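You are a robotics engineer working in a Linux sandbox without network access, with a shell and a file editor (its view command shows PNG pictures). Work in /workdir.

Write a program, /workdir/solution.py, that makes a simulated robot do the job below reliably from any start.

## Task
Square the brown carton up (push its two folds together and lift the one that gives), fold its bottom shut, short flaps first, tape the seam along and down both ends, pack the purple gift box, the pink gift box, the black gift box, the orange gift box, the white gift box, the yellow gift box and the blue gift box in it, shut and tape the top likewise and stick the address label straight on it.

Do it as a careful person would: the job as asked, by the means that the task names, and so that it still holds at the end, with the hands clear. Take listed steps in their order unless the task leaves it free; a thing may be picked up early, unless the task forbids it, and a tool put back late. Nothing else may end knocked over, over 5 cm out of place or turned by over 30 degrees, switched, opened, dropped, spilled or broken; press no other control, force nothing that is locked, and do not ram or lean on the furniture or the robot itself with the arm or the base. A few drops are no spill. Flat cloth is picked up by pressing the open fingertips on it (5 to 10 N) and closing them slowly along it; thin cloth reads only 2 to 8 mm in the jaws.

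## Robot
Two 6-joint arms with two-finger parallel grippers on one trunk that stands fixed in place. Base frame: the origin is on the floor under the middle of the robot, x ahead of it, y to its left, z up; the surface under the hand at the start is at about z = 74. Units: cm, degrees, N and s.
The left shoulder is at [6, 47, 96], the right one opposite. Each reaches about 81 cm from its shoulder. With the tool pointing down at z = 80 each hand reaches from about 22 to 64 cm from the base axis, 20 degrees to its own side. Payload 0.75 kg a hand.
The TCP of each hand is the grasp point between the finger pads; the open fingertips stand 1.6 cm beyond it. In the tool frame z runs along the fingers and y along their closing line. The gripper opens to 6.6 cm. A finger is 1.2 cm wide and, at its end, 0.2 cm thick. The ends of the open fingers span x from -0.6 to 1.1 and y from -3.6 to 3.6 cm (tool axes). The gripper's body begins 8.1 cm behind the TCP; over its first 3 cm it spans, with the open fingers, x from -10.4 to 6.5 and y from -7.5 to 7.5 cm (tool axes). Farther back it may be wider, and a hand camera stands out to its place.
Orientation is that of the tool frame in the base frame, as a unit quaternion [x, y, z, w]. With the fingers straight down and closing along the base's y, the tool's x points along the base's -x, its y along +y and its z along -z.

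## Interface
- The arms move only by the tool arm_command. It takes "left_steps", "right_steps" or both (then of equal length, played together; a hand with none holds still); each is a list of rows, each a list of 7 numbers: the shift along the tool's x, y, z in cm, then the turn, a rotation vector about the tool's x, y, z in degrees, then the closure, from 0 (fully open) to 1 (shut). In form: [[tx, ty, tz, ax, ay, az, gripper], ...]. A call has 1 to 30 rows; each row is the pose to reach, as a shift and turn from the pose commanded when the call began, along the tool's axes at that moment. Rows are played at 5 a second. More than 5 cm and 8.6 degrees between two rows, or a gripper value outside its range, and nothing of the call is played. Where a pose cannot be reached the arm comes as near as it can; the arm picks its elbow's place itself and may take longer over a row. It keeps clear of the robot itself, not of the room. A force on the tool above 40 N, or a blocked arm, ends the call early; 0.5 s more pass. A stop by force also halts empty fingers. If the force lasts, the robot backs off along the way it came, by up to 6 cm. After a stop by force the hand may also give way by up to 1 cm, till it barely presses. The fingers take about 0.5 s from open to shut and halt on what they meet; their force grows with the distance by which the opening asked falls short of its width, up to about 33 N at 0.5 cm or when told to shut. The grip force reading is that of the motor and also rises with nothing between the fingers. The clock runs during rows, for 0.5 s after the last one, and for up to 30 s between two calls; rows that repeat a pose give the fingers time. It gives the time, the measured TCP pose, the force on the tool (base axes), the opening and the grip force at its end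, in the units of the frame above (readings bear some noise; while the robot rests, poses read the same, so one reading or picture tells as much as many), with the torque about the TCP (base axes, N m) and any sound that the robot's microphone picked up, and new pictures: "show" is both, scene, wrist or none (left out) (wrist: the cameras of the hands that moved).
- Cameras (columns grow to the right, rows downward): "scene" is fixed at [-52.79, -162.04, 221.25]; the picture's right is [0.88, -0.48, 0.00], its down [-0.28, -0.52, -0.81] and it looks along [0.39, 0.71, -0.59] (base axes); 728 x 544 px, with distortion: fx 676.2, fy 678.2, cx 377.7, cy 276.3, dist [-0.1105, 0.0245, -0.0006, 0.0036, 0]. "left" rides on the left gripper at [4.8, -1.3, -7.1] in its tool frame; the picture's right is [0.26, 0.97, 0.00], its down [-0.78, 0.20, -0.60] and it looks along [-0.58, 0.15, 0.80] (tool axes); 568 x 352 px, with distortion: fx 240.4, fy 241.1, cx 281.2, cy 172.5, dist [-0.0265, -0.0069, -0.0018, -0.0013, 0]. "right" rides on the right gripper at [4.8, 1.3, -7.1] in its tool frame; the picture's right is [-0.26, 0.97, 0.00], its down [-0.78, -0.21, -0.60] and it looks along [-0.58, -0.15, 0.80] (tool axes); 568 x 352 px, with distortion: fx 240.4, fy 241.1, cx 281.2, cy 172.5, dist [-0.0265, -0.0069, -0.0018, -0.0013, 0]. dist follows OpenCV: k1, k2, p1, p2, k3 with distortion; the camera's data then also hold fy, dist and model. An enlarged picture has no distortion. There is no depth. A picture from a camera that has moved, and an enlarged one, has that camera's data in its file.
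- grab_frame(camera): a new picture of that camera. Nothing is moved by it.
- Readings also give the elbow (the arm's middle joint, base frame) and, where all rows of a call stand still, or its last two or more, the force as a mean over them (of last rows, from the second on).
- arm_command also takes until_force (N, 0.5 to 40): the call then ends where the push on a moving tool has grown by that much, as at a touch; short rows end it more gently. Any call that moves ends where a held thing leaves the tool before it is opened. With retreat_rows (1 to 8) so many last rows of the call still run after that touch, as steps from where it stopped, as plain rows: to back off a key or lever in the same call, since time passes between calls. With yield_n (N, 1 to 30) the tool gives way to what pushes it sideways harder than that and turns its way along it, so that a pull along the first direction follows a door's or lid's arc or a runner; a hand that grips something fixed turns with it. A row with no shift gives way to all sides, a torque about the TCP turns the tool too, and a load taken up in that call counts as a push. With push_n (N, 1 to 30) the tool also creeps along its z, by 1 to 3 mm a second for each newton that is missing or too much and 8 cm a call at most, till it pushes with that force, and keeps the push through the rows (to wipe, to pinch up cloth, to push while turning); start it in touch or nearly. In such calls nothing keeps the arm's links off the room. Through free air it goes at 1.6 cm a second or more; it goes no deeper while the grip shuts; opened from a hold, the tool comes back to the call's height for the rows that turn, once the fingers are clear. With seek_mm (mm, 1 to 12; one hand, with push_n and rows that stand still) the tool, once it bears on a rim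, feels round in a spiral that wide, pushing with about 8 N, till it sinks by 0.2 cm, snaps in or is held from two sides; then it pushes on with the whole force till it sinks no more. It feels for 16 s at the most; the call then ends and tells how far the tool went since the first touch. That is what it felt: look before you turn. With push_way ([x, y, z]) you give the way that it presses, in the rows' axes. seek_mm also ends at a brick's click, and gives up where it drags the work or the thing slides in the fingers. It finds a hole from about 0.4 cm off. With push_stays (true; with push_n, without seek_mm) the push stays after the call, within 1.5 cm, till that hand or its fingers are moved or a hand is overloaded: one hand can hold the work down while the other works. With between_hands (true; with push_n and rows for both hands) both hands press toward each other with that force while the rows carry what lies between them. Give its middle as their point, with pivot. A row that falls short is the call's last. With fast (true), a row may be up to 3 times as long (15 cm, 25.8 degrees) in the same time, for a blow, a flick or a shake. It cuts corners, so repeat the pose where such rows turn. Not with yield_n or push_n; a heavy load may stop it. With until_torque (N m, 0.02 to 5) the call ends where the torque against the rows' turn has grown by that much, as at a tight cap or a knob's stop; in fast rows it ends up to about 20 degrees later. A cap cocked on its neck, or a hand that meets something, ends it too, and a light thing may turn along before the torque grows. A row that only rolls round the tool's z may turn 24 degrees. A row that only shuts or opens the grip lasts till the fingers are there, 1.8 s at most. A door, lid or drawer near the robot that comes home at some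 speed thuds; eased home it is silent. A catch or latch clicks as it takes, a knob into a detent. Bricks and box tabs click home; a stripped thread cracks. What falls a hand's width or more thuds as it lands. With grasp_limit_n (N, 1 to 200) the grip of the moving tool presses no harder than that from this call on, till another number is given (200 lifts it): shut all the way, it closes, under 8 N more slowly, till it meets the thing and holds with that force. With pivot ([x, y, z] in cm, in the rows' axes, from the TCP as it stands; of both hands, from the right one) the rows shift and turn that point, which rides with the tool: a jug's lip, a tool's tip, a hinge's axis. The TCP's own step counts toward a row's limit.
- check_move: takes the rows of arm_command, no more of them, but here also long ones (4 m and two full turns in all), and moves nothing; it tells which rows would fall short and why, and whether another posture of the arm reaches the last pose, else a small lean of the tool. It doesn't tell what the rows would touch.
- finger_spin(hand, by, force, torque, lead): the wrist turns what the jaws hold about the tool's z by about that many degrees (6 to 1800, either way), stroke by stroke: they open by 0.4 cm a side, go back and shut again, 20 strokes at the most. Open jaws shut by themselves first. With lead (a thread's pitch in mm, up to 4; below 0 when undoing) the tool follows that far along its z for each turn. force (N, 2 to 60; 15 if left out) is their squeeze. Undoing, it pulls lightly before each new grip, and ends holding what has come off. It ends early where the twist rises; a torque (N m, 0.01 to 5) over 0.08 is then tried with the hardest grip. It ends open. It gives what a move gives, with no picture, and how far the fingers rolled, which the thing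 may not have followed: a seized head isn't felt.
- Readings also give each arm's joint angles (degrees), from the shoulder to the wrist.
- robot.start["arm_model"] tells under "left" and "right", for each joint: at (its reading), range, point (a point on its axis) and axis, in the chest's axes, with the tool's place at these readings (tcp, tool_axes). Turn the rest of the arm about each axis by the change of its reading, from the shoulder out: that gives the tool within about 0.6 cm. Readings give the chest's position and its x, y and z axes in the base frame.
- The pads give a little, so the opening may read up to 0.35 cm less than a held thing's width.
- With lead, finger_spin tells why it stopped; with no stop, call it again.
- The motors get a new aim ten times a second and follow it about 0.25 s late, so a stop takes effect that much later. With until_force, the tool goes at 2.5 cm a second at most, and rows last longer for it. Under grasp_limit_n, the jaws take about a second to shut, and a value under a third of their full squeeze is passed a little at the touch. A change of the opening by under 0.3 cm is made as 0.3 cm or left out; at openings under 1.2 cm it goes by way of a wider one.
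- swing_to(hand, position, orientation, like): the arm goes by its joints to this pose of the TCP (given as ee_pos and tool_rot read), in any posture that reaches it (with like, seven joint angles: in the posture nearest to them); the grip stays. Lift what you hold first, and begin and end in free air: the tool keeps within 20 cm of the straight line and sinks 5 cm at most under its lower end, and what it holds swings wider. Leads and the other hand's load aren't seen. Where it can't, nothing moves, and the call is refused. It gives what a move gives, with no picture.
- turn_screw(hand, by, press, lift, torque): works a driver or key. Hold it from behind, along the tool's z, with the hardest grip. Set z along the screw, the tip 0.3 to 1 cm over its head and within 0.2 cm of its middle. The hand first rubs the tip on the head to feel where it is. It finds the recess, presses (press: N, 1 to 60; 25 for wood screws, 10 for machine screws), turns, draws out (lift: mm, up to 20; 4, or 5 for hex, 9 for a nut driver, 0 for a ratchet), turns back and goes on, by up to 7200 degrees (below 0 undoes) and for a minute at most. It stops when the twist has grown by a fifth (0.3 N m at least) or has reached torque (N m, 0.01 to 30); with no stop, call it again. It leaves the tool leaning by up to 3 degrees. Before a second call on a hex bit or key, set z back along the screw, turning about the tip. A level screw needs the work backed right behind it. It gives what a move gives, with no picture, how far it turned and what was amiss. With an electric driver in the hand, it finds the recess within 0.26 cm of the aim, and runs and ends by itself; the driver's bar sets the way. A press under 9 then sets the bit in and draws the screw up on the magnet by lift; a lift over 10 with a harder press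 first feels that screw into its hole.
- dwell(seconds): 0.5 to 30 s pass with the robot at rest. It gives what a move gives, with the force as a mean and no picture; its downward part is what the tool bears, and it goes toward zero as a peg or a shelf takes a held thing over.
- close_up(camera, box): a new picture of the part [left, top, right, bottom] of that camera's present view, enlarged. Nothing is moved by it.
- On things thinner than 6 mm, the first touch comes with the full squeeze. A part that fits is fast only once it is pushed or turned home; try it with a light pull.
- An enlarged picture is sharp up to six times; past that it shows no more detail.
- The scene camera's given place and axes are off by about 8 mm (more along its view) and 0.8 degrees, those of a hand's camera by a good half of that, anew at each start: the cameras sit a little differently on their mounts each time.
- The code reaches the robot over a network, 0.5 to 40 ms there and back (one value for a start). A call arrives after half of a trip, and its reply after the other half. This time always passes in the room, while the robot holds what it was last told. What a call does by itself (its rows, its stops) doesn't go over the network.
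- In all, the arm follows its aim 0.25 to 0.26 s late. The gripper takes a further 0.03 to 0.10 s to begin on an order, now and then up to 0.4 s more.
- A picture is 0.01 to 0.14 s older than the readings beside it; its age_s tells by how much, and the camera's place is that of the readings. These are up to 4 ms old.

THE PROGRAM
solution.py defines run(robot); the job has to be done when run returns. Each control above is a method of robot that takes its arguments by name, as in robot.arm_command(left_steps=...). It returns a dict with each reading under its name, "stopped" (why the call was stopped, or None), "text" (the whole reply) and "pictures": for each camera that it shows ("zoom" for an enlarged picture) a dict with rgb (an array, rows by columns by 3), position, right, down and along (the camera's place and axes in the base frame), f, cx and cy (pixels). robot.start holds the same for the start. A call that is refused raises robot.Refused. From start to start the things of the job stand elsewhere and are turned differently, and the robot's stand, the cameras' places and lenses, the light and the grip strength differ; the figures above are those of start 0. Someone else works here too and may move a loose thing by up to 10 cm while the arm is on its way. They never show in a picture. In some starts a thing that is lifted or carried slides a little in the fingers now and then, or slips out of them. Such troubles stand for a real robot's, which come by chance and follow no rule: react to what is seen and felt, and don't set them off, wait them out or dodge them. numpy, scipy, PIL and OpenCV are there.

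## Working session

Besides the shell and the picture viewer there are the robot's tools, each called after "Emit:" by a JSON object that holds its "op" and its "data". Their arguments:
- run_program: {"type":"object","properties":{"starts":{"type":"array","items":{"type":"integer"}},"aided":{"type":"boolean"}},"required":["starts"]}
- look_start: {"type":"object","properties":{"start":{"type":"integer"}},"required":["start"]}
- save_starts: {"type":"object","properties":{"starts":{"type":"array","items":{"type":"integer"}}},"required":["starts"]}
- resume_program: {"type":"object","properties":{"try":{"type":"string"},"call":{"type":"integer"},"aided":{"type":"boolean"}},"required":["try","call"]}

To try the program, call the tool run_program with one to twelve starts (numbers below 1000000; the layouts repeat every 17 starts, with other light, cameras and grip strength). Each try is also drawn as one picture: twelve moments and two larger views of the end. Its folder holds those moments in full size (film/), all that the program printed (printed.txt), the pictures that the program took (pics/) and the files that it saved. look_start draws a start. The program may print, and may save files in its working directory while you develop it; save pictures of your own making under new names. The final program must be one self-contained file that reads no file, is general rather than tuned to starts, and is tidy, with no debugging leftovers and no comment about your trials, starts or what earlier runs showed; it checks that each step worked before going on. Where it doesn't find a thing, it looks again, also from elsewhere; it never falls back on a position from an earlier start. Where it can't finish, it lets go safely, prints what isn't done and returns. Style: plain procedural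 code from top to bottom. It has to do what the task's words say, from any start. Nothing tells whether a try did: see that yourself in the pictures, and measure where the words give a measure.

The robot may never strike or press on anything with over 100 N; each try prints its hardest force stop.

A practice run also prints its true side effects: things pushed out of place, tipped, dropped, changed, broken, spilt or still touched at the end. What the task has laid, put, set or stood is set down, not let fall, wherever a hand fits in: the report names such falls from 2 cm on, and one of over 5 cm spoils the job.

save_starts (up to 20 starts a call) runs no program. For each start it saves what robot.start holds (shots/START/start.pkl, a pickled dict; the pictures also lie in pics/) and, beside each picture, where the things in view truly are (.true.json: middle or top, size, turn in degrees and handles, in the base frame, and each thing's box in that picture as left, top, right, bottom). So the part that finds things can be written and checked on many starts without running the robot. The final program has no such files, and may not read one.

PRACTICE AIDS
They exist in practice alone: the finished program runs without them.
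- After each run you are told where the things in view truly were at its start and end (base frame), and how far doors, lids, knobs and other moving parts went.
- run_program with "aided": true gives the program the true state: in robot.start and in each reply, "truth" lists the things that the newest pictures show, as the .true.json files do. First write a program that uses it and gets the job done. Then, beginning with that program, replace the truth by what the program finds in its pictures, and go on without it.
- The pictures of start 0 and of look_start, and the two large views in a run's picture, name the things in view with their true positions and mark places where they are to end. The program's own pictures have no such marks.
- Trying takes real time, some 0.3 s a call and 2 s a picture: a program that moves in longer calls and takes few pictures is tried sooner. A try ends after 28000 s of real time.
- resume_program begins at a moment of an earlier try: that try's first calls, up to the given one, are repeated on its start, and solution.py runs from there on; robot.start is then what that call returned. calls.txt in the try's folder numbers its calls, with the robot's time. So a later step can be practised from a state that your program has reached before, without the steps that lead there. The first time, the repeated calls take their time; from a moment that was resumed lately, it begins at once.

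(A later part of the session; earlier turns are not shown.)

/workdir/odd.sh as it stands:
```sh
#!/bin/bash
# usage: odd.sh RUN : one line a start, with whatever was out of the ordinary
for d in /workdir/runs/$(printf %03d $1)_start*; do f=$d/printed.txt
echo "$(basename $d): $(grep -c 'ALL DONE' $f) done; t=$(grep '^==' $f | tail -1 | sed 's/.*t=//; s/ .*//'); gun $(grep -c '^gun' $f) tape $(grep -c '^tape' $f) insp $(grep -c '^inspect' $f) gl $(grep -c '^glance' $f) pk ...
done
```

Emit:
{"op": "run_program", "data": {"starts": [312,319,320,321,322,323,324,325,326,327]}}

```text
start 312: the program ran to its end; ended at 1013 s after 651 calls; force stops 0; side effects: none; picture: runs/140_start312/film.png
truly, at the start (base frame, cm): purple gift box middle [32.7, 23.0, 75.9], turned -93.0 degrees; brown carton inside top [40.2, 2.5, 82.8], turned -90.0 degrees; pink gift box middle [33.0, 36.4, 75.9], turned -125.0 degrees; black gift box middle [45.3, 20.3, 75.9], turned -109.0 degrees; orange gift box middle [41.0, 36.2, 75.9], turned 102.0 degrees; white gift box middle [66.3, -52.6, 75.9], turned 94.0 degrees; yellow gift box middle [50.9, -59.0, 75.9], turned -167.0 degrees; blue gift box middle [47.9, -50.2, 75.9], turned 120.0 degrees; address label middle [56.2, 26.0, 81.5], turned -90.0 degrees; brown carton back bottom flap middle [35.3, -14.5, 75.2], turned to 0.0 degrees (shut 90.0, open 0.0); brown carton left bottom flap middle [35.7, 6.0, 74.9], turned to 0.0 degrees (shut 90.0, open 0.0); brown carton right bottom flap middle [35.7, -18.0, 74.5], turned to -0.0 degrees (shut 90.0, open 0.0); brown carton back wall middle [44.7, -14.5, 75.2], turned to 178.0 degrees (shut 90.0, open 0.0); brown carton right wall middle [44.7, -18.0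, 74.5], turned to 2.0 degrees (shut 90.0, open 0.0); brown carton front bottom flap middle [35.3, 2.5, 74.2], turned to 0.0 degrees (shut 90.0, open 0.0); brown carton left wall middle [44.7, 6.0, 74.9], turned to 2.0 degrees (shut 90.0, open 0.0)
truly, at the end (base frame, cm): brown carton middle [44.6, 5.1, 79.2], turned -49.0 degrees; address label middle [41.3, 1.3, 84.5], turned -140.0 degrees; brown carton left top flap middle [33.3, 5.2, 83.9], turned to 89.9 degrees (shut 90.0, open 0.0); brown carton left wall middle [30.3, 8.3, 79.2], turned to 87.7 degrees (shut 90.0, open 0.0); brown carton front top flap middle [41.4, 2.3, 84.3], turned to 90.2 degrees (shut 90.0, open 0.0); red spring middle [36.7, -67.0, 75.0], turned -90.0 degrees; label feeder middle [58.8, 26.0, 77.7], turned -90.0 degrees; red tape gun middle [46.6, -37.3, 76.9], turned 3.0 degrees; red spring middle [36.7, -72.2, 75.0], turned -20.0 degrees; tall bronze bearing middle [46.2, -67.0, 75.3], turned -90.0 degrees; brown carton back top flap middle [35.3, -4.0, 84.3], turned to 90.2 degrees (shut 90.0, open 0.0); red spring middle [36.7, -77.4, 75.0], turned 50.0 degrees; low brass bearing middle [46.2, -73.0, 74.8], turned -87.0 degrees; brown carton right top flap middle [43.5, -6.9, 83.0], turned to 102.7 degrees (shut 90.0, open 0.0); brown carton back wall middle [32.0, -6.8, 79.2], turned to 92.3 degrees (shut 90.0, open 0.0); brown carton back bottom flap middle [35.3, -4.0, 74.2], turned to 90.0 degrees (shut 90.0, open 0.0)
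truly, parts that move: brown carton back bottom flap turns from 90 (shut) to 0 (open) degrees: 0 at the start, -3.8 to 90.5 on the way, 90 at the end; brown carton left bottom flap turns from 90 (shut) to 0 (open) degrees: 0 at the start, 0 to 162.5 on the way, 89.7 at the end; brown carton right bottom flap turns from 90 (shut) to 0 (open) degrees: -0 at the start, -0 to 163.3 on the way, 89.7 at the end; brown carton back wall turns from 90 (shut) to 0 (open) degrees: 178 at the start, 45 to 178 on the way, 92.3 at the end; brown carton right wall turns from 90 (shut) to 0 (open) degrees: 2 at the start, 2 to 135 on the way, 87.7 at the end; brown carton front bottom flap turns from 90 (shut) to 0 (open) degrees: 0 at the start, 0 to 90.5 on the way, 90 at the end; brown carton left wall turns from 90 (shut) to 0 (open) degrees: 2 at the start, 2 to 135 on the way, 87.7 at the end; brown carton back top flap turns from 90 (shut) to 0 (open) degrees: 0 at the start, -80.2 to 90.6 on the way, 90.2 at the end

start 319: the program ran to its end; ended at 1256 s after 873 calls; force stops 0; side effects: none; picture: runs/140_start319/film.png
truly, at the start (base frame, cm): brown carton middle [35.3, 12.4, 74.2], turned -95.0 degrees; purple gift box middle [32.6, 39.9, 75.9], turned -39.0 degrees; brown carton inside top [30.8, 12.8, 82.8], turned -95.0 degrees; pink gift box middle [49.6, 48.6, 75.9], turned 112.0 degrees; black gift box middle [41.4, 31.1, 75.9], turned -146.0 degrees; orange gift box middle [26.4, 31.1, 75.9], turned -63.0 degrees; white gift box middle [37.0, -37.5, 75.9], turned 162.0 degrees; yellow gift box middle [53.9, -1.4, 75.9], turned -42.0 degrees; blue gift box middle [61.2, -40.1, 75.9], turned -97.0 degrees; address label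 middle [54.3, 33.0, 81.5], turned -81.0 degrees; brown carton back wall middle [33.9, -4.5, 75.2], turned to 178.0 degrees (shut 90.0, open 0.0); brown carton back top flap middle [43.3, -5.2, 75.2], turned to 0.0 degrees (shut 90.0, open 0.0); brown carton back bottom flap middle [24.6, -3.7, 75.2], turned to 0.0 degrees (shut 90.0, open 0.0); red tape gun middle [39.9, -24.3, 76.9], turned -6.0 degrees; label feeder middle [56.8, 33.5, 77.7], turned -81.0 degrees; brown carton front top flap middle [44.6, 11.7, 74.2], turned to 0.0 degrees (shut 90.0, open 0.0)
truly, at the end (base frame, cm): brown carton middle [44.9, 4.1, 79.2], turned -50.0 degrees; address label middle [41.3, 0.6, 84.5], turned -140.0 degrees; brown carton left top flap middle [33.5, 4.4, 83.9], turned to 89.9 degrees (shut 90.0, open 0.0); brown carton left wall middle [30.6, 7.6, 79.2], turned to 87.7 degrees (shut 90.0, open 0.0); brown carton front top flap middle [41.6, 1.3, 84.3], turned to 90.2 degrees (shut 90.0, open 0.0); red tape gun middle [40.8, -24.4, 76.9], turned -6.0 degrees; label feeder middle [56.8, 33.5, 77.7], turned -81.0 degrees; brown carton left bottom flap middle [33.5, 4.4, 74.5], turned to 89.7 degrees (shut 90.0, open 0.0); brown carton back wall middle [32.0, -7.5, 79.2], turned to 92.3 degrees (shut 90.0, open 0.0); brown carton back top flap middle [35.3, -4.8, 84.3], turned to 90.2 degrees (shut 90.0, open 0.0); red spring middle [31.7, -57.0, 75.0], turned -90.0 degrees; brown carton right top flap middle [43.4, -8.0, 82.9], turned to 103.7 degrees (shut 90.0, open 0.0); brown carton right wall middle [46.2, -11.1, 79.2], turned to 87.7 degrees (shut 90.0, open 0.0); tall bronze bearing middle [41.2, -57.0, 75.3], turned -90.0 degrees; red spring middle [31.7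, -62.2, 75.0], turned -20.0 degrees; low brass bearing middle [41.2, -63.0, 74.8], turned -87.0 degrees
truly, parts that move: brown carton back wall turns from 90 (shut) to 0 (open) degrees: 178 at the start, 45 to 178 on the way, 92.3 at the end; brown carton back top flap turns from 90 (shut) to 0 (open) degrees: 0 at the start, -80.2 to 90.6 on the way, 90.2 at the end; brown carton back bottom flap turns from 90 (shut) to 0 (open) degrees: 0 at the start, -4.1 to 90.6 on the way, 90 at the end; brown carton front top flap turns from 90 (shut) to 0 (open) degrees: 0 at the start, -78.3 to 90.3 on the way, 90.2 at the end; brown carton front bottom flap turns from 90 (shut) to 0 (open) degrees: 0 at the start, -1.5 to 90.6 on the way, 90 at the end; brown carton left bottom flap turns from 90 (shut) to 0 (open) degrees: 0 at the start, 0 to 162.4 on the way, 89.7 at the end; brown carton left wall turns from 90 (shut) to 0 (open) degrees: 2 at the start, 2 to 135 on the way, 87.7 at the end; brown carton left top flap turns from 90 (shut) to 0 (open) degrees: 0 at the start, 0 to 100 on the way, 89.9 at the end

start 320: the program ran to its end; ended at 988 s after 648 calls; force stops 0; side effects: none; picture: runs/140_start320/film.png
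truly, at the start (base frame, cm): brown carton middle [45.9, 2.7, 74.2], turned -89.0 degrees; purple gift box middle [57.9, 40.5, 75.9], turned -136.0 degrees; brown carton inside top [41.4, 2.6, 82.8], turned -89.0 degrees; pink gift box middle [43.4, 30.6, 75.9], turned -79.0 degrees; black gift box middle [35.3, 38.9, 75.9], turned 1.0 degrees; orange gift box middle [43.5, 44.0, 75.9], turned 94.0 degrees; white gift box middle [33.0, -46.1, 75.9], turned 173.0 degrees; yellow gift box middle [46.2, -47.7, 75.9], turned 86.0 degrees; blue gift box middle [57.9, -45.5, 75.9], turned 121.0 degrees; address label middle [62.5, 25.3, 81.5], turned -79.0 degrees; brown carton back bottom flap middle [36.8, -14.4, 75.2], turned to 0.0 degrees (shut 90.0, open 0.0); label feeder middle [65.1, 25.8, 77.7], turned -79.0 degrees; brown carton back wall middle [46.2, -14.3, 75.2], turned to 178.0 degrees (shut 90.0, open 0.0); brown carton left wall middle [45.9, 6.2, 74.9], turned to 2.0 degrees (shut 90.0, open 0.0); brown carton front bottom flap middle [36.5, 2.5, 74.2], turned to 0.0 degrees (shut 90.0, open 0.0); brown carton left bottom flap middle [36.9, 6.1, 74.9], turned to 0.0 degrees (shut 90.0, open 0.0)
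truly, at the end (base frame, cm): brown carton middle [42.6, 1.7, 79.2], turned -50.0 degrees; address label middle [38.9, -1.7, 84.5], turned -140.0 degrees; brown carton left top flap middle [31.1, 2.0, 83.9], turned to 89.9 degrees (shut 90.0, open 0.0); brown carton left wall middle [28.2, 5.2, 79.2], turned to 88.4 degrees (shut 90.0, open 0.0); brown carton front top flap middle [39.3, -1.1, 84.3], turned to 90.1 degrees (shut 90.0, open 0.0); brown carton back top flap middle [32.9, -7.0, 84.3], turned to 90.1 degrees (shut 90.0, open 0.0); brown carton back wall middle [29.6, -9.8, 79.2], turned to 91.6 degrees (shut 90.0, open 0.0); brown carton right top flap middle [41.2, -10.2, 83.0], turned to 101.9 degrees (shut 90.0, open 0.0); red tape gun middle [47.7, -33.3, 76.9], turned -2.0 degrees; brown carton right wall middle [44.0, -13.4, 79.2], turned to 88.4 degrees (shut 90.0, open 0.0); brown carton left bottom flap middle [31.1, 2.0, 74.5], turned to 89.7 degrees (shut 90.0, open 0.0); label feeder middle [65.1, 25.8, 77.7], turned -79.0 degrees; red spring middle [36.7, -62.0, 75.0], turned -90.0 degrees; tall bronze bearing middle [46.2, -62.0, 75.3], turned -90.0 degrees; red spring middle [36.7, -67.2, 75.0], turned -20.0 degrees
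truly, parts that move: brown carton back bottom flap turns from 90 (shut) to 0 (open) degrees: 0 at the start, -4.3 to 90.6 on the way, 90 at the end; brown carton back wall turns from 90 (shut) to 0 (open) degrees: 178 at the start, 45 to 178 on the way, 91.6 at the end; brown carton left wall turns from 90 (shut) to 0 (open) degrees: 2 at the start, 2 to 135 on the way, 88.4 at the end; brown carton front bottom flap turns from 90 (shut) to 0 (open) degrees: 0 at the start, 0 to 90.6 on the way, 90 at the end; brown carton left bottom flap turns from 90 (shut) to 0 (open) degrees: 0 at the start, 0 to 162.7 on the way, 89.7 at the end; brown carton back top flap turns from 90 (shut) to 0 (open) degrees: 0 at the start, -80.3 to 90.7 on the way, 90.1 at the end; brown carton left top flap turns from 90 (shut) to 0 (open) degrees: 0 at the start, 0 to 100.1 on the way, 89.9 at the end; brown carton front top flap turns from 90 (shut) to 0 (open) degrees: 0 at the start, -79.6 to 90.3 on the way, 90.1 at the end

start 321: the program ran to its end; ended at 1101 s after 708 calls; force stops 0; side effects: none; picture: runs/140_start321/film.png
truly, at the start (base frame, cm): purple gift box middle [44.2, 43.7, 75.9], turned 147.0 degrees; brown carton inside top [36.7, 9.8, 82.8], turned -62.0 degrees; pink gift box middle [31.4, 39.9, 75.9], turned -76.0 degrees; black gift box middle [35.4, 30.9, 75.9], turned 38.0 degrees; orange gift box middle [43.5, 31.7, 75.9], turned -176.0 degrees; white gift box middle [56.0, -49.5, 75.9], turned 161.0 degrees; yellow gift box middle [36.6, -50.0, 75.9], turned 69.0 degrees; blue gift box middle [75.6, -32.7, 75.9], turned -15.0 degrees; address label middle [61.0, 25.4, 81.5], turned -52.0 degrees; brown carton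 left wall middle [39.0, 14.9, 74.9], turned to 2.0 degrees (shut 90.0, open 0.0); brown carton back bottom flap middle [40.2, -7.6, 75.2], turned to 0.0 degrees (shut 90.0, open 0.0); brown carton left top flap middle [47.0, 19.1, 74.9], turned to 0.0 degrees (shut 90.0, open 0.0); brown carton left bottom flap middle [31.1, 10.8, 74.9], turned to 0.0 degrees (shut 90.0, open 0.0); brown carton front bottom flap middle [32.3, 7.5, 74.2], turned to 0.0 degrees (shut 90.0, open 0.0); brown carton front top flap middle [49.0, 16.1, 74.2], turned to 0.0 degrees (shut 90.0, open 0.0); brown carton back wall middle [48.5, -3.3, 75.2], turned to 178.0 degrees (shut 90.0, open 0.0)
truly, at the end (base frame, cm): brown carton middle [43.6, 2.0, 79.2], turned -51.0 degrees; address label middle [40.0, -1.4, 84.5], turned -141.0 degrees; brown carton left top flap middle [32.2, 2.6, 83.9], turned to 89.8 degrees (shut 90.0, open 0.0); brown carton left wall middle [29.4, 5.8, 79.2], turned to 87.7 degrees (shut 90.0, open 0.0); brown carton front top flap middle [40.2, -0.7, 84.3], turned to 90.0 degrees (shut 90.0, open 0.0); brown carton back top flap middle [33.8, -6.6, 84.3], turned to 90.1 degrees (shut 90.0, open 0.0); brown carton back wall middle [30.4, -9.4, 79.2], turned to 92.3 degrees (shut 90.0, open 0.0); brown carton right top flap middle [41.9, -10.0, 83.0], turned to 102.1 degrees (shut 90.0, open 0.0); red tape gun middle [46.8, -31.2, 76.9], turned -22.0 degrees; brown carton right wall middle [44.6, -13.2, 79.2], turned to 87.7 degrees (shut 90.0, open 0.0); label feeder middle [63.1, 27.0, 77.7], turned -52.0 degrees; red spring middle [36.7, -62.0, 75.0], turned -90.0 degrees; tall bronze bearing middle [46.2, -62.0, 75.3], turned -90.0 degrees; red spring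 middle [36.7, -67.2, 75.0], turned -20.0 degrees
truly, parts that move: brown carton left wall turns from 90 (shut) to 0 (open) degrees: 2 at the start, 2 to 135 on the way, 87.7 at the end; brown carton back bottom flap turns from 90 (shut) to 0 (open) degrees: 0 at the start, -4 to 90.6 on the way, 90 at the end; brown carton left top flap turns from 90 (shut) to 0 (open) degrees: 0 at the start, 0 to 100.1 on the way, 89.8 at the end; brown carton left bottom flap turns from 90 (shut) to 0 (open) degrees: 0 at the start, 0 to 162.1 on the way, 89.7 at the end; brown carton front bottom flap turns from 90 (shut) to 0 (open) degrees: 0 at the start, -1.5 to 90.6 on the way, 90 at the end; brown carton front top flap turns from 90 (shut) to 0 (open) degrees: 0 at the start, -78.3 to 90.3 on the way, 90 at the end; brown carton back wall turns from 90 (shut) to 0 (open) degrees: 178 at the start, 45 to 178 on the way, 92.3 at the end; brown carton back top flap turns from 90 (shut) to 0 (open) degrees: 0 at the start, -80 to 90.6 on the way, 90.1 at the end

start 322: the program ran to its end; ended at 980 s after 633 calls; force stops 0; side effects: none; picture: runs/140_start322/film.png
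truly, at the start (base frame, cm): brown carton middle [41.7, 14.0, 74.2], turned -99.0 degrees; purple gift box middle [33.9, 35.4, 75.9], turned 133.0 degrees; brown carton inside top [37.3, 14.7, 82.8], turned -99.0 degrees; pink gift box middle [23.8, 7.2, 75.9], turned -96.0 degrees; black gift box middle [44.5, 51.4, 75.9], turned -22.0 degrees; orange gift box middle [29.5, 48.3, 75.9], turned -25.0 degrees; white gift box middle [72.1, -32.2, 75.9], turned 28.0 degrees; yellow gift box middle [51.0, -40.5, 75.9], turned 69.0 degrees; blue gift box middle [61.6, -37.9, 75.9], turned 155.0 degrees; address label middle [62.4, 30.8, 81.5], turned -97.0 degrees; brown carton left wall middle [42.3, 17.4, 74.9], turned to 2.0 degrees (shut 90.0, open 0.0); brown carton left top flap middle [51.2, 16.0, 74.9], turned to 0.0 degrees (shut 90.0, open 0.0); label feeder middle [65.0, 30.4, 77.7], turned -97.0 degrees; brown carton left bottom flap middle [33.4, 18.9, 74.9], turned to 0.0 degrees (shut 90.0, open 0.0); brown carton back bottom flap middle [29.7, -1.2, 75.2], turned to 0.0 degrees (shut 90.0, open 0.0); brown carton front top flap middle [51.0, 12.4, 74.2], turned to 0.0 degrees (shut 90.0, open 0.0)
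truly, at the end (base frame, cm): brown carton middle [43.0, 4.3, 79.2], turned -48.0 degrees; address label middle [39.9, 0.7, 84.6], turned -138.0 degrees; brown carton left top flap middle [31.7, 4.2, 83.9], turned to 90.0 degrees (shut 90.0, open 0.0); brown carton left wall middle [28.7, 7.3, 79.2], turned to 87.7 degrees (shut 90.0, open 0.0); brown carton front top flap middle [39.8, 1.4, 84.3], turned to 90.2 degrees (shut 90.0, open 0.0); red tape gun middle [39.1, -24.3, 76.9], turned -1.0 degrees; brown carton back wall middle [30.6, -7.8, 79.2], turned to 92.3 degrees (shut 90.0, open 0.0); brown carton back top flap middle [33.8, -4.9, 84.3], turned to 90.2 degrees (shut 90.0, open 0.0); brown carton right top flap middle [42.0, -7.8, 82.9], turned to 103.4 degrees (shut 90.0, open 0.0); red spring middle [31.7, -57.0, 75.0], turned -90.0 degrees; brown carton right wall middle [45.0, -10.8, 79.2], turned to 87.7 degrees (shut 90.0, open 0.0); label feeder middle [65.0, 30.4, 77.7], turned -97.0 degrees; tall bronze bearing middle [41.2, -57.0, 75.3], turned -90.0 degrees; red spring middle [31.7, -62.2, 75.0], turned -20.0 degrees; low brass bearing middle [41.2, -63.0, 74.8], turned -87.0 degrees; dark bearing cap middle [52.7, -57.5, 74.9], turned -87.0 degrees
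truly, parts that move: brown carton left wall turns from 90 (shut) to 0 (open) degrees: 2 at the start, 2 to 135 on the way, 87.7 at the end; brown carton left top flap turns from 90 (shut) to 0 (open) degrees: 0 at the start, 0 to 100.1 on the way, 90 at the end; brown carton left bottom flap turns from 90 (shut) to 0 (open) degrees: 0 at the start, 0 to 162.2 on the way, 89.7 at the end; brown carton back bottom flap turns from 90 (shut) to 0 (open) degrees: 0 at the start, -4.3 to 90.6 on the way, 90 at the end; brown carton front top flap turns from 90 (shut) to 0 (open) degrees: 0 at the start, -79.9 to 90.3 on the way, 90.2 at the end; brown carton back wall turns from 90 (shut) to 0 (open) degrees: 178 at the start, 45 to 178 on the way, 92.3 at the end; brown carton back top flap turns from 90 (shut) to 0 (open) degrees: 0 at the start, -79.9 to 90.6 on the way, 90.2 at the end; brown carton front bottom flap turns from 90 (shut) to 0 (open) degrees: 0 at the start, -1.5 to 90.5 on the way, 90 at the end

start 323: the program ran to its end; ended at 1051 s after 688 calls; force stops 0; side effects: none; picture: runs/140_start323/film.png
truly, at the start (base frame, cm): purple gift box middle [23.3, 26.1, 75.9], turned -62.0 degrees; brown carton inside top [29.6, 1.6, 82.8], turned -77.0 degrees; pink gift box middle [35.7, 21.8, 75.9], turned -55.0 degrees; black gift box middle [25.1, 36.5, 75.9], turned -173.0 degrees; orange gift box middle [33.1, 44.6, 75.9], turned 172.0 degrees; white gift box middle [57.9, -38.8, 75.9], turned 178.0 degrees; yellow gift box middle [51.6, -47.1, 75.9], turned 105.0 degrees; blue gift box middle [41.3, -46.8, 75.9], turned -99.0 degrees; address label middle [48.1, 31.0, 81.5], turned -94.0 degrees; brown carton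 back wall middle [37.8, -13.9, 75.2], turned to 178.0 degrees (shut 90.0, open 0.0); brown carton back bottom flap middle [28.7, -16.0, 75.2], turned to 0.0 degrees (shut 90.0, open 0.0); brown carton left wall middle [33.2, 6.1, 74.9], turned to 2.0 degrees (shut 90.0, open 0.0); brown carton left top flap middle [41.9, 8.1, 74.9], turned to 0.0 degrees (shut 90.0, open 0.0); brown carton right bottom flap middle [29.9, -19.4, 74.5], turned to -0.0 degrees (shut 90.0, open 0.0); brown carton back top flap middle [47.0, -11.8, 75.2], turned to 0.0 degrees (shut 90.0, open 0.0); brown carton left bottom flap middle [24.4, 4.0, 74.9], turned to 0.0 degrees (shut 90.0, open 0.0)
truly, at the end (base frame, cm): brown carton middle [44.1, 2.6, 79.2], turned -53.0 degrees; address label middle [40.5, -0.5, 84.5], turned -143.0 degrees; red tape gun middle [35.5, -33.3, 76.9], turned -7.0 degrees; label feeder middle [50.7, 30.8, 77.7], turned -94.0 degrees; brown carton left top flap middle [32.8, 3.5, 83.9], turned to 89.9 degrees (shut 90.0, open 0.0); brown carton left wall middle [30.0, 6.8, 79.2], turned to 87.7 degrees (shut 90.0, open 0.0); brown carton front top flap middle [40.7, 0.0, 84.3], turned to 90.2 degrees (shut 90.0, open 0.0); brown carton back top flap middle [34.1, -5.8, 84.3], turned to 90.1 degrees (shut 90.0, open 0.0); brown carton back wall middle [30.6, -8.4, 79.3], turned to 92.3 degrees (shut 90.0, open 0.0); brown carton right top flap middle [42.0, -9.3, 83.0], turned to 102.3 degrees (shut 90.0, open 0.0); brown carton right wall middle [44.7, -12.6, 79.2], turned to 87.7 degrees (shut 90.0, open 0.0); brown carton back bottom flap middle [34.1, -5.8, 74.2], turned to 90.0 degrees (shut 90.0, open 0.0); red spring middle [26.7, -62.0, 75.0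], turned -90.0 degrees; tall bronze bearing middle [36.2, -62.0, 75.3], turned -90.0 degrees; red spring middle [26.7, -67.2, 75.0], turned -20.0 degrees; low brass bearing middle [36.2, -68.0, 74.8], turned -87.0 degrees
truly, parts that move: brown carton back wall turns from 90 (shut) to 0 (open) degrees: 178 at the start, 45 to 178 on the way, 92.3 at the end; brown carton back bottom flap turns from 90 (shut) to 0 (open) degrees: 0 at the start, -6.1 to 90.5 on the way, 90 at the end; brown carton left wall turns from 90 (shut) to 0 (open) degrees: 2 at the start, 2 to 135 on the way, 87.7 at the end; brown carton left top flap turns from 90 (shut) to 0 (open) degrees: 0 at the start, -0.2 to 100.1 on the way, 89.9 at the end; brown carton right bottom flap turns from 90 (shut) to 0 (open) degrees: -0 at the start, -0 to 162.7 on the way, 89.7 at the end; brown carton back top flap turns from 90 (shut) to 0 (open) degrees: 0 at the start, -78.2 to 90.6 on the way, 90.1 at the end; brown carton left bottom flap turns from 90 (shut) to 0 (open) degrees: 0 at the start, 0 to 162.7 on the way, 89.7 at the end; brown carton front bottom flap turns from 90 (shut) to 0 (open) degrees: 0 at the start, -8.7 to 90.5 on the way, 90 at the end

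start 324: the program ran to its end; ended at 980 s after 618 calls; force stops 0; side effects: none; picture: runs/140_start324/film.png
truly, at the start (base frame, cm): purple gift box middle [39.5, 37.2, 75.9], turned 177.0 degrees; brown carton inside top [36.1, -0.2, 82.8], turned -88.0 degrees; pink gift box middle [30.2, 45.6, 75.9], turned 7.0 degrees; black gift box middle [40.0, 18.0, 75.9], turned -179.0 degrees; orange gift box middle [39.1, 26.9, 75.9], turned -58.0 degrees; white gift box middle [36.0, -53.7, 75.9], turned 112.0 degrees; yellow gift box middle [46.6, -52.8, 75.9], turned 26.0 degrees; blue gift box middle [65.2, -34.3, 75.9], turned 8.0 degrees; address label middle [58.0, 26.2, 81.5], turned -123.0 degrees; brown carton back bottom flap middle [31.7, -17.3, 75.2], turned to 0.0 degrees (shut 90.0, open 0.0); brown carton back wall middle [41.1, -17.0, 75.2], turned to 178.0 degrees (shut 90.0, open 0.0); brown carton front bottom flap middle [31.2, -0.3, 74.2], turned to 0.0 degrees (shut 90.0, open 0.0); brown carton right bottom flap middle [32.3, -20.8, 74.5], turned to -0.0 degrees (shut 90.0, open 0.0); brown carton left bottom flap middle [31.4, 3.2, 74.9], turned to 0.0 degrees (shut 90.0, open 0.0); brown carton right wall middle [41.2, -20.5, 74.5], turned to 2.0 degrees (shut 90.0, open 0.0); brown carton left wall middle [40.4, 3.5, 74.9], turned to 2.0 degrees (shut 90.0, open 0.0)
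truly, at the end (base frame, cm): brown carton middle [43.2, 3.0, 79.2], turned -49.0 degrees; address label middle [40.0, -0.4, 84.5], turned -138.0 degrees; brown carton left top flap middle [31.9, 3.0, 83.9], turned to 90.0 degrees (shut 90.0, open 0.0); brown carton left wall middle [28.9, 6.2, 79.2], turned to 87.7 degrees (shut 90.0, open 0.0); brown carton front top flap middle [40.0, 0.1, 84.3], turned to 90.2 degrees (shut 90.0, open 0.0); label feeder middle [60.2, 24.7, 77.7], turned -123.0 degrees; brown carton back top flap middle [33.9, -6.1, 84.3], turned to 90.2 degrees (shut 90.0, open 0.0); brown carton right top flap middle [42.1, -9.1, 82.9], turned to 103.0 degrees (shut 90.0, open 0.0); red tape gun middle [42.4, -39.2, 76.9], turned 8.0 degrees; brown carton back wall middle [30.6, -9.0, 79.2], turned to 92.3 degrees (shut 90.0, open 0.0); brown carton back bottom flap middle [33.9, -6.1, 74.2], turned to 90.0 degrees (shut 90.0, open 0.0); brown carton right wall middle [44.9, -12.2, 79.2], turned to 87.7 degrees (shut 90.0, open 0.0)
truly, parts that move: brown carton back bottom flap turns from 90 (shut) to 0 (open) degrees: 0 at the start, -5.2 to 90.6 on the way, 90 at the end; brown carton back wall turns from 90 (shut) to 0 (open) degrees: 178 at the start, 45 to 178 on the way, 92.3 at the end; brown carton front bottom flap turns from 90 (shut) to 0 (open) degrees: 0 at the start, -1.2 to 90.6 on the way, 90 at the end; brown carton right bottom flap turns from 90 (shut) to 0 (open) degrees: -0 at the start, -0 to 163.4 on the way, 89.7 at the end; brown carton left bottom flap turns from 90 (shut) to 0 (open) degrees: 0 at the start, 0 to 162.6 on the way, 89.7 at the end; brown carton right wall turns from 90 (shut) to 0 (open) degrees: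 2 at the start, 2 to 135 on the way, 87.7 at the end; brown carton left wall turns from 90 (shut) to 0 (open) degrees: 2 at the start, 2 to 135 on the way, 87.7 at the end; brown carton left top flap turns from 90 (shut) to 0 (open) degrees: 0 at the start, 0 to 100.1 on the way, 90 at the end

start 325: the program ran to its end; ended at 995 s after 654 calls; force stops 0; side effects: none; picture: runs/140_start325/film.png
truly, at the start (base frame, cm): purple gift box middle [31.8, 29.1, 75.9], turned -179.0 degrees; brown carton inside top [30.6, 10.3, 82.8], turned -87.0 degrees; pink gift box middle [31.4, 37.2, 75.9], turned -99.0 degrees; black gift box middle [55.4, 19.5, 75.9], turned -118.0 degrees; orange gift box middle [27.0, 49.0, 75.9], turned -161.0 degrees; white gift box middle [31.1, -44.7, 75.9], turned 70.0 degrees; yellow gift box middle [57.7, -18.4, 75.9], turned -91.0 degrees; blue gift box middle [53.0, -41.2, 75.9], turned -175.0 degrees; address label middle [44.8, 34.6, 81.5], turned -102.0 degrees; brown carton back bottom flap middle [26.5, -6.9, 75.2], turned to 0.0 degrees (shut 90.0, open 0.0); brown carton back wall middle [35.8, -6.5, 75.2], turned to 178.0 degrees (shut 90.0, open 0.0); brown carton front bottom flap middle [25.7, 10.1, 74.2], turned to 0.0 degrees (shut 90.0, open 0.0); brown carton left bottom flap middle [25.9, 13.6, 74.9], turned to 0.0 degrees (shut 90.0, open 0.0); brown carton left wall middle [34.9, 14.0, 74.9], turned to 2.0 degrees (shut 90.0, open 0.0); brown carton back top flap middle [45.2, -6.0, 75.2], turned to 0.0 degrees (shut 90.0, open 0.0); brown carton left top flap middle [43.9, 14.4, 74.9], turned to 0.0 degrees (shut 90.0, open 0.0)
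truly, at the end (base frame, cm): brown carton middle [42.4, 2.2, 79.2], turned -51.0 degrees; address label middle [39.1, -0.9, 84.5], turned -141.0 degrees; label feeder middle [47.4, 34.0, 77.7], turned -102.0 degrees; brown carton left top flap middle [31.0, 2.6, 83.9], turned to 89.9 degrees (shut 90.0, open 0.0); brown carton left wall middle [28.2, 5.9, 79.2], turned to 87.7 degrees (shut 90.0, open 0.0); brown carton front top flap middle [39.1, -0.6, 84.3], turned to 90.2 degrees (shut 90.0, open 0.0); brown carton back top flap middle [32.7, -6.6, 84.3], turned to 90.2 degrees (shut 90.0, open 0.0); brown carton back wall middle [29.4, -9.3, 79.2], turned to 92.3 degrees (shut 90.0, open 0.0); brown carton right top flap middle [40.8, -9.8, 83.1], turned to 101.0 degrees (shut 90.0, open 0.0); red tape gun middle [47.3, -30.0, 76.9], turned 0.0 degrees; brown carton right wall middle [43.6, -13.0, 79.2], turned to 87.7 degrees (shut 90.0, open 0.0); red spring middle [31.7, -57.0, 75.0], turned -90.0 degrees; brown carton back bottom flap middle [32.7, -6.6, 74.2], turned to 90.0 degrees (shut 90.0, open 0.0); tall bronze bearing middle [41.2, -57.0, 75.3], turned -90.0 degrees; red spring middle [31.7, -62.2, 75.0], turned -20.0 degrees; low brass bearing middle [41.2, -63.0, 74.8], turned -87.0 degrees
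truly, parts that move: brown carton back bottom flap turns from 90 (shut) to 0 (open) degrees: 0 at the start, -4.2 to 90.6 on the way, 90 at the end; brown carton back wall turns from 90 (shut) to 0 (open) degrees: 178 at the start, 45 to 178 on the way, 92.3 at the end; brown carton front bottom flap turns from 90 (shut) to 0 (open) degrees: 0 at the start, -1.5 to 90.6 on the way, 90 at the end; brown carton left bottom flap turns from 90 (shut) to 0 (open) degrees: 0 at the start, 0 to 162.2 on the way, 89.7 at the end; brown carton left wall turns from 90 (shut) to 0 (open) degrees: 2 at the start, 2 to 135 on the way, 87.7 at the end; brown carton back top flap turns from 90 (shut) to 0 (open) degrees: 0 at the start, -77.5 to 90.6 on the way, 90.2 at the end; brown carton left top flap turns from 90 (shut) to 0 (open) degrees: 0 at the start, 0 to 100.1 on the way, 89.9 at the end; brown carton front top flap turns from 90 (shut) to 0 (open) degrees: 0 at the start, -79.7 to 90.3 on the way, 90.2 at the end

start 326: the program ran to its end; ended at 1098 s after 728 calls; force stops 0; side effects: none; picture: runs/140_start326/film.png
truly, at the start (base frame, cm): purple gift box middle [29.1, 28.2, 75.9], turned 43.0 degrees; brown carton inside top [40.2, 7.5, 82.8], turned -90.0 degrees; pink gift box middle [43.8, 35.4, 75.9], turned 57.0 degrees; black gift box middle [47.3, 26.9, 75.9], turned 132.0 degrees; orange gift box middle [38.2, 45.4, 75.9], turned -161.0 degrees; white gift box middle [40.8, -47.3, 75.9], turned -148.0 degrees; yellow gift box middle [50.3, -52.8, 75.9], turned 74.0 degrees; blue gift box middle [66.9, -32.2, 75.9], turned 7.0 degrees; address label middle [56.2, 31.0, 81.5], turned -90.0 degrees; brown carton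 left bottom flap middle [35.7, 11.0, 74.9], turned to 0.0 degrees (shut 90.0, open 0.0); brown carton left wall middle [44.7, 11.0, 74.9], turned to 2.0 degrees (shut 90.0, open 0.0); brown carton front bottom flap middle [35.3, 7.5, 74.2], turned to 0.0 degrees (shut 90.0, open 0.0); brown carton back bottom flap middle [35.3, -9.5, 75.2], turned to 0.0 degrees (shut 90.0, open 0.0); brown carton right bottom flap middle [35.7, -13.0, 74.5], turned to -0.0 degrees (shut 90.0, open 0.0); brown carton left top flap middle [53.7, 11.0, 74.9], turned to 0.0 degrees (shut 90.0, open 0.0); label feeder middle [58.8, 31.0, 77.7], turned -90.0 degrees
truly, at the end (base frame, cm): brown carton middle [45.1, 2.7, 79.2], turned -52.0 degrees; address label middle [41.2, -0.5, 84.5], turned -143.0 degrees; brown carton left top flap middle [33.7, 3.5, 83.9], turned to 89.8 degrees (shut 90.0, open 0.0); brown carton left wall middle [30.9, 6.8, 79.2], turned to 87.8 degrees (shut 90.0, open 0.0); brown carton front top flap middle [41.6, 0.1, 84.3], turned to 90.1 degrees (shut 90.0, open 0.0); label feeder middle [58.8, 31.0, 77.7], turned -90.0 degrees; brown carton back top flap middle [35.1, -5.7, 84.3], turned to 90.1 degrees (shut 90.0, open 0.0); brown carton right top flap middle [43.1, -9.2, 83.0], turned to 102.9 degrees (shut 90.0, open 0.0); brown carton back wall middle [31.7, -8.4, 79.3], turned to 92.2 degrees (shut 90.0, open 0.0); red tape gun middle [46.6, -32.3, 76.9], turned 3.0 degrees; brown carton back bottom flap middle [35.1, -5.7, 74.2], turned to 89.9 degrees (shut 90.0, open 0.0); brown carton right wall middle [45.8, -12.5, 79.2], turned to 87.8 degrees (shut 90.0, open 0.0)
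truly, parts that move: brown carton left bottom flap turns from 90 (shut) to 0 (open) degrees: 0 at the start, 0 to 162.7 on the way, 89.7 at the end; brown carton left wall turns from 90 (shut) to 0 (open) degrees: 2 at the start, 2 to 135 on the way, 87.8 at the end; brown carton front bottom flap turns from 90 (shut) to 0 (open) degrees: 0 at the start, -1.5 to 90.6 on the way, 89.9 at the end; brown carton back bottom flap turns from 90 (shut) to 0 (open) degrees: 0 at the start, -5.6 to 90.6 on the way, 89.9 at the end; brown carton right bottom flap turns from 90 (shut) to 0 (open) degrees: -0 at the start, -0 to 163.4 on the way, 89.7 at the end; brown carton left top flap turns from 90 (shut) to 0 (open) degrees: 0 at the start, 0 to 100.1 on the way, 89.8 at the end; brown carton back wall turns from 90 (shut) to 0 (open) degrees: 178 at the start, 45 to 178 on the way, 92.2 at the end; brown carton right wall turns from 90 (shut) to 0 (open) degrees: 2 at the start, 2 to 135 on the way, 87.8 at the end

start 327: the program ran to its end; ended at 996 s after 661 calls; force stops 0; side effects: none; picture: runs/140_start327/film.png
truly, at the start (base frame, cm): brown carton middle [49.7, 2.5, 74.2], turned -90.0 degrees; purple gift box middle [34.4, 19.1, 75.9], turned -100.0 degrees; brown carton inside top [45.2, 2.5, 82.8], turned -90.0 degrees; pink gift box middle [53.7, 35.1, 75.9], turned -176.0 degrees; black gift box middle [50.8, 21.8, 75.9], turned -122.0 degrees; orange gift box middle [42.2, 23.1, 75.9], turned -117.0 degrees; white gift box middle [42.0, -54.1, 75.9], turned 76.0 degrees; yellow gift box middle [56.1, -57.3, 75.9], turned -148.0 degrees; blue gift box middle [68.8, -55.2, 75.9], turned 67.0 degrees; address label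 middle [61.2, 26.0, 81.5], turned -90.0 degrees; brown carton left bottom flap middle [40.7, 6.0, 74.9], turned to 0.0 degrees (shut 90.0, open 0.0); brown carton front bottom flap middle [40.3, 2.5, 74.2], turned to 0.0 degrees (shut 90.0, open 0.0); brown carton left wall middle [49.7, 6.0, 74.9], turned to 2.0 degrees (shut 90.0, open 0.0); brown carton left top flap middle [58.7, 6.0, 74.9], turned to 0.0 degrees (shut 90.0, open 0.0); label feeder middle [63.8, 26.0, 77.7], turned -90.0 degrees; brown carton back bottom flap middle [40.3, -14.5, 75.2], turned to 0.0 degrees (shut 90.0, open 0.0)
truly, at the end (base frame, cm): brown carton middle [45.5, 2.0, 79.2], turned -52.0 degrees; address label middle [41.9, -1.5, 84.5], turned -142.0 degrees; brown carton left top flap middle [34.2, 2.7, 83.9], turned to 89.9 degrees (shut 90.0, open 0.0); brown carton front top flap middle [42.1, -0.6, 84.3], turned to 90.2 degrees (shut 90.0, open 0.0); brown carton back wall middle [32.3, -9.2, 79.2], turned to 92.2 degrees (shut 90.0, open 0.0); brown carton back top flap middle [35.7, -6.5, 84.3], turned to 90.2 degrees (shut 90.0, open 0.0); brown carton right top flap middle [43.7, -9.9, 83.0], turned to 101.8 degrees (shut 90.0, open 0.0); brown carton right wall middle [46.4, -13.2, 79.2], turned to 87.8 degrees (shut 90.0, open 0.0); label feeder middle [63.8, 26.0, 77.7], turned -90.0 degrees; red tape gun middle [51.3, -37.5, 76.9], turned 3.0 degrees; brown carton back bottom flap middle [35.7, -6.5, 74.2], turned to 90.0 degrees (shut 90.0, open 0.0)
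truly, parts that move: brown carton left bottom flap turns from 90 (shut) to 0 (open) degrees: 0 at the start, 0 to 162.6 on the way, 89.7 at the end; brown carton front bottom flap turns from 90 (shut) to 0 (open) degrees: 0 at the start, -1.4 to 90.5 on the way, 90 at the end; brown carton left wall turns from 90 (shut) to 0 (open) degrees: 2 at the start, 2 to 135 on the way, 87.8 at the end; brown carton left top flap turns from 90 (shut) to 0 (open) degrees: 0 at the start, 0 to 100.1 on the way, 89.9 at the end; brown carton back bottom flap turns from 90 (shut) to 0 (open) degrees: 0 at the start, -4 to 90.5 on the way, 90 at the end; brown carton right bottom flap turns from 90 (shut) to 0 (open) degrees: -0 at the start, -0 to 163.2 on the way, 89.7 at the end; brown carton back wall turns from 90 (shut) to 0 (open) degrees: 178 at the start, 45 to 178 on the way, 92.2 at the end; brown carton right wall turns from 90 (shut) to 0 (open) degrees: 2 at the start, 2 to 135 on the way, 87.8 at the end
```

```bash
cd /workdir; ./odd.sh 140; echo; grep -v '^ *$' runs/140_start319/printed.txt | grep -v '^glance\|^packed\|^gun' | cut -c1-160 | sed -n 8,140p; python3 w/ends.py runs/140_*
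```

```text
140_start312: 1 done; t=1003; gun 14 tape 2 insp 11 gl 14 pk 7 | lies [-0. -0. 0.3 4.8] 0.49  
140_start319: 1 done; t=1247; gun 39 tape 2 insp 10 gl 21 pk 7 | lies [ 0. -0.1 -0.1 -2.2] 0.39  
140_start320: 1 done; t=980; gun 10 tape 2 insp 11 gl 14 pk 7 | lies [-0.2 -0. -0.1 -1.6] 0.36  
140_start321: 1 done; t=1092; gun 10 tape 2 insp 10 gl 14 pk 7 | lies [ 0.2 -0. 0.5 5.4] 0.43  
140_start322: 1 done; t=971; gun 10 tape 2 insp 10 gl 14 pk 7 | lies [ 0. -0.2 0.8 4.9] 0.46  
140_start323: 1 done; t=1042; gun 16 tape 3 insp 12 gl 14 pk 7 | lies [ 0.5 -0.1 -0.2 6. ] 0.54  
140_start324: 1 done; t=970; gun 10 tape 2 insp 10 gl 14 pk 7 | lies [ 0.5 -0.3 -0.1 5.6] 0.54  stopped: out of reach;
140_start325: 1 done; t=987; gun 11 tape 2 insp 10 gl 14 pk 7 | lies [ 0.4 -0.5 0.4 3.4] 0.48  
140_start326: 1 done; t=1089; gun 16 tape 4 insp 12 gl 14 pk 7 | lies [0.5 0. 0.2 0.5] 0.43  
140_start327: 1 done; t=987; gun 13 tape 2 insp 10 gl 14 pk 7 | lies [0.1 0.1 0.2 5.8] 0.46  

== 2 stand_up t=211 CHECKPOINT 128
inspect [ 36.6  -2.5 -50.7   2.9  -1.5  -2.5 108.9 110. ] [np.float64(0.69)]
== 3 crease_short_flaps t=243 CHECKPOINT 141
== 4 fold_long_flaps t=268 CHECKPOINT 152
   press -9.6 -4.9 [-1.9 -0.  -0.2] 2.28
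   press -8.9 -4.9 [-2.1  0.  -0.3] 2.33
   press -8.5 -4.9 [-2.5 -0.  -0.3] 2.35
   press -8.5 -3.0 [-2.2 -0.2 -0.3] 2.35
   press -8.1 -3.0 [-2.5 -0.2 -0.2] 2.38
   press -8.1 -1.2 [-2.2 -0.1 -0.1] 2.4
   press -7.8 -1.2 [-2.4 -0.2 -0.2] 2.4
   press -9.6 -4.9 [-1.9 -0.  -0.3] 2.26
   press -9.0 -4.9 [-2.  -0.  -0.3] 2.3
   press -8.4 -4.9 [-2.4 -0.1 -0.3] 2.33
   press -8.4 -3.0 [-2.3 -0.3  0.2] 2.33
   press -8.4 -1.2 [-2.3 -0.3  0. ] 2.35
   slope (-5, 0) 0.9744464624440896
   press 13.0 -0.7 [1.  0.5 0.6] 2.18
   press 12.3 -0.7 [1.7 0.7 0.8] 2.18
   press 12.3 -0.7 [1.6 0.7 1. ] 2.18
   press 12.3 -2.9 [1.6 0.9 1.1] 2.18
   press 12.3 -4.6 [1.6 0.9 1. ] 2.18
   press 12.3 -5.9 [1.6 0.7 1.1] 2.18
inspect [ 36.8  -2.6 -49.6   2.6  93.5  89.2 109.  109.8] [np.float64(0.67)]
tape {'left': True, 'right': True, 'top': True}
== 5 tape_shut t=455 CHECKPOINT 299
inspect [ 41.1  -3.5 -90.   -2.3   0.    0.6   0.5   1. ] [np.float64(0.59), np.float64(0.14)]
== 6 tip_over t=478 CHECKPOINT 313
inspect [ 36.9  -3.4 -50.5  -2.    0.3  -0.1  -1.3  -0.5] [np.float64(0.68), np.float64(0.17)]
== 7 stand_up t=504 CHECKPOINT 328
inspect [ 37.3  -3.3 -50.5  -2.8 -45.7 -44.1  -1.1  -0.9] [np.float64(0.7)]
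inspect [ 37.3  -3.1 -49.7  -2.8 -45.5 -43.8  -0.8  -0.8] [np.float64(0.7)]
== 8 pack_all t=770 CHECKPOINT 515
== 9 fold_top_flaps t=844 CHECKPOINT 543
   press -9.6 -4.9 [-1.9 -0.  -0.2] 2.28
   press -8.9 -4.9 [-2.2 -0.1 -0.2] 2.3
   press -8.5 -4.9 [-2.6 -0.1 -0.1] 2.33
   press -8.5 -3.0 [-2.3 -0.3 -0.4] 2.35
   press -8.5 -1.2 [-2.3 -0.2 -0.4] 2.35
   press -9.6 -4.9 [-2.  -0.1 -0.2] 2.28
   press -9.0 -4.9 [-2.3 -0.1 -0.3] 2.3
   press -9.0 -3.0 [-2.2 -0.3 -0.4] 2.3
   press -8.6 -3.0 [-2.6 -0.3 -0.3] 2.3
   press -8.6 -1.2 [-2.5 -0.4 -0.4] 2.3
   press -9.6 -4.9 [-1.8 -0.1 -0.3] 2.28
   press -8.9 -4.9 [-2.1 -0.2 -0.3] 2.3
   press -8.5 -4.9 [-2.5 -0.2 -0.2] 2.3
   press -8.5 -3.0 [-2.5 -0.4 -0.6] 2.3
   press -8.5 -1.2 [-2.4 -0.2 -0.5] 2.3
   press -9.6 -4.9 [-2.  -0.2 -0.3] 2.23
   press -9.0 -4.9 [-2.1 -0.2 -0.2] 2.28
   press -8.5 -4.9 [-2.3 -0.2 -0.2] 2.3
   press -8.5 -3.0 [-2.2 -0.3 -0.4] 2.3
   press -8.2 -3.0 [-2.6 -0.3 -0.2] 2.3
   press -8.2 -1.2 [-2.5 -0.4 -0.5] 2.33
   slope (8, 13) 0.969925734213274
   press 13.0 -0.7 [0.7 0.4 0.3] 2.21
   press 12.3 -0.7 [1.  0.5 0.2] 2.28
   press 11.6 -0.7 [ 1.3  0.7 -0.2] 2.35
   press 11.2 -0.7 [ 1.5  0.8 -0.3] 2.45
   press 11.2 -0.7 [ 1.3  0.8 -0.3] 2.47
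   press 11.2 -2.9 [1.3 0.8 0.7] 2.47
   press 11.2 -4.6 [1.2 0.9 0.7] 2.47
   press 11.2 -5.9 [1.2 0.8 0.8] 2.47
inspect [ 37.4  -3.  -51.5  -1.4  92.5  87.7  98.3 106.4] [np.float64(0.59)]
tape {'left': True, 'right': True, 'top': True}
== 10 tape_shut t=1156 CHECKPOINT 787
style (22, 0, 1) 0.98
label [ 0.1  0.  -0.8  1.7 10.2  0.2  0.5] 0.42
inspect [ 38.4  -1.8 -50.1  -2.4  90.6  86.3  98.7 106.4] [np.float64(0.56)]
lies [ 0.  -0.1 -0.1 -2.2] 0.39
== 11 stick_label t=1247 CHECKPOINT 861
ALL DONE
```

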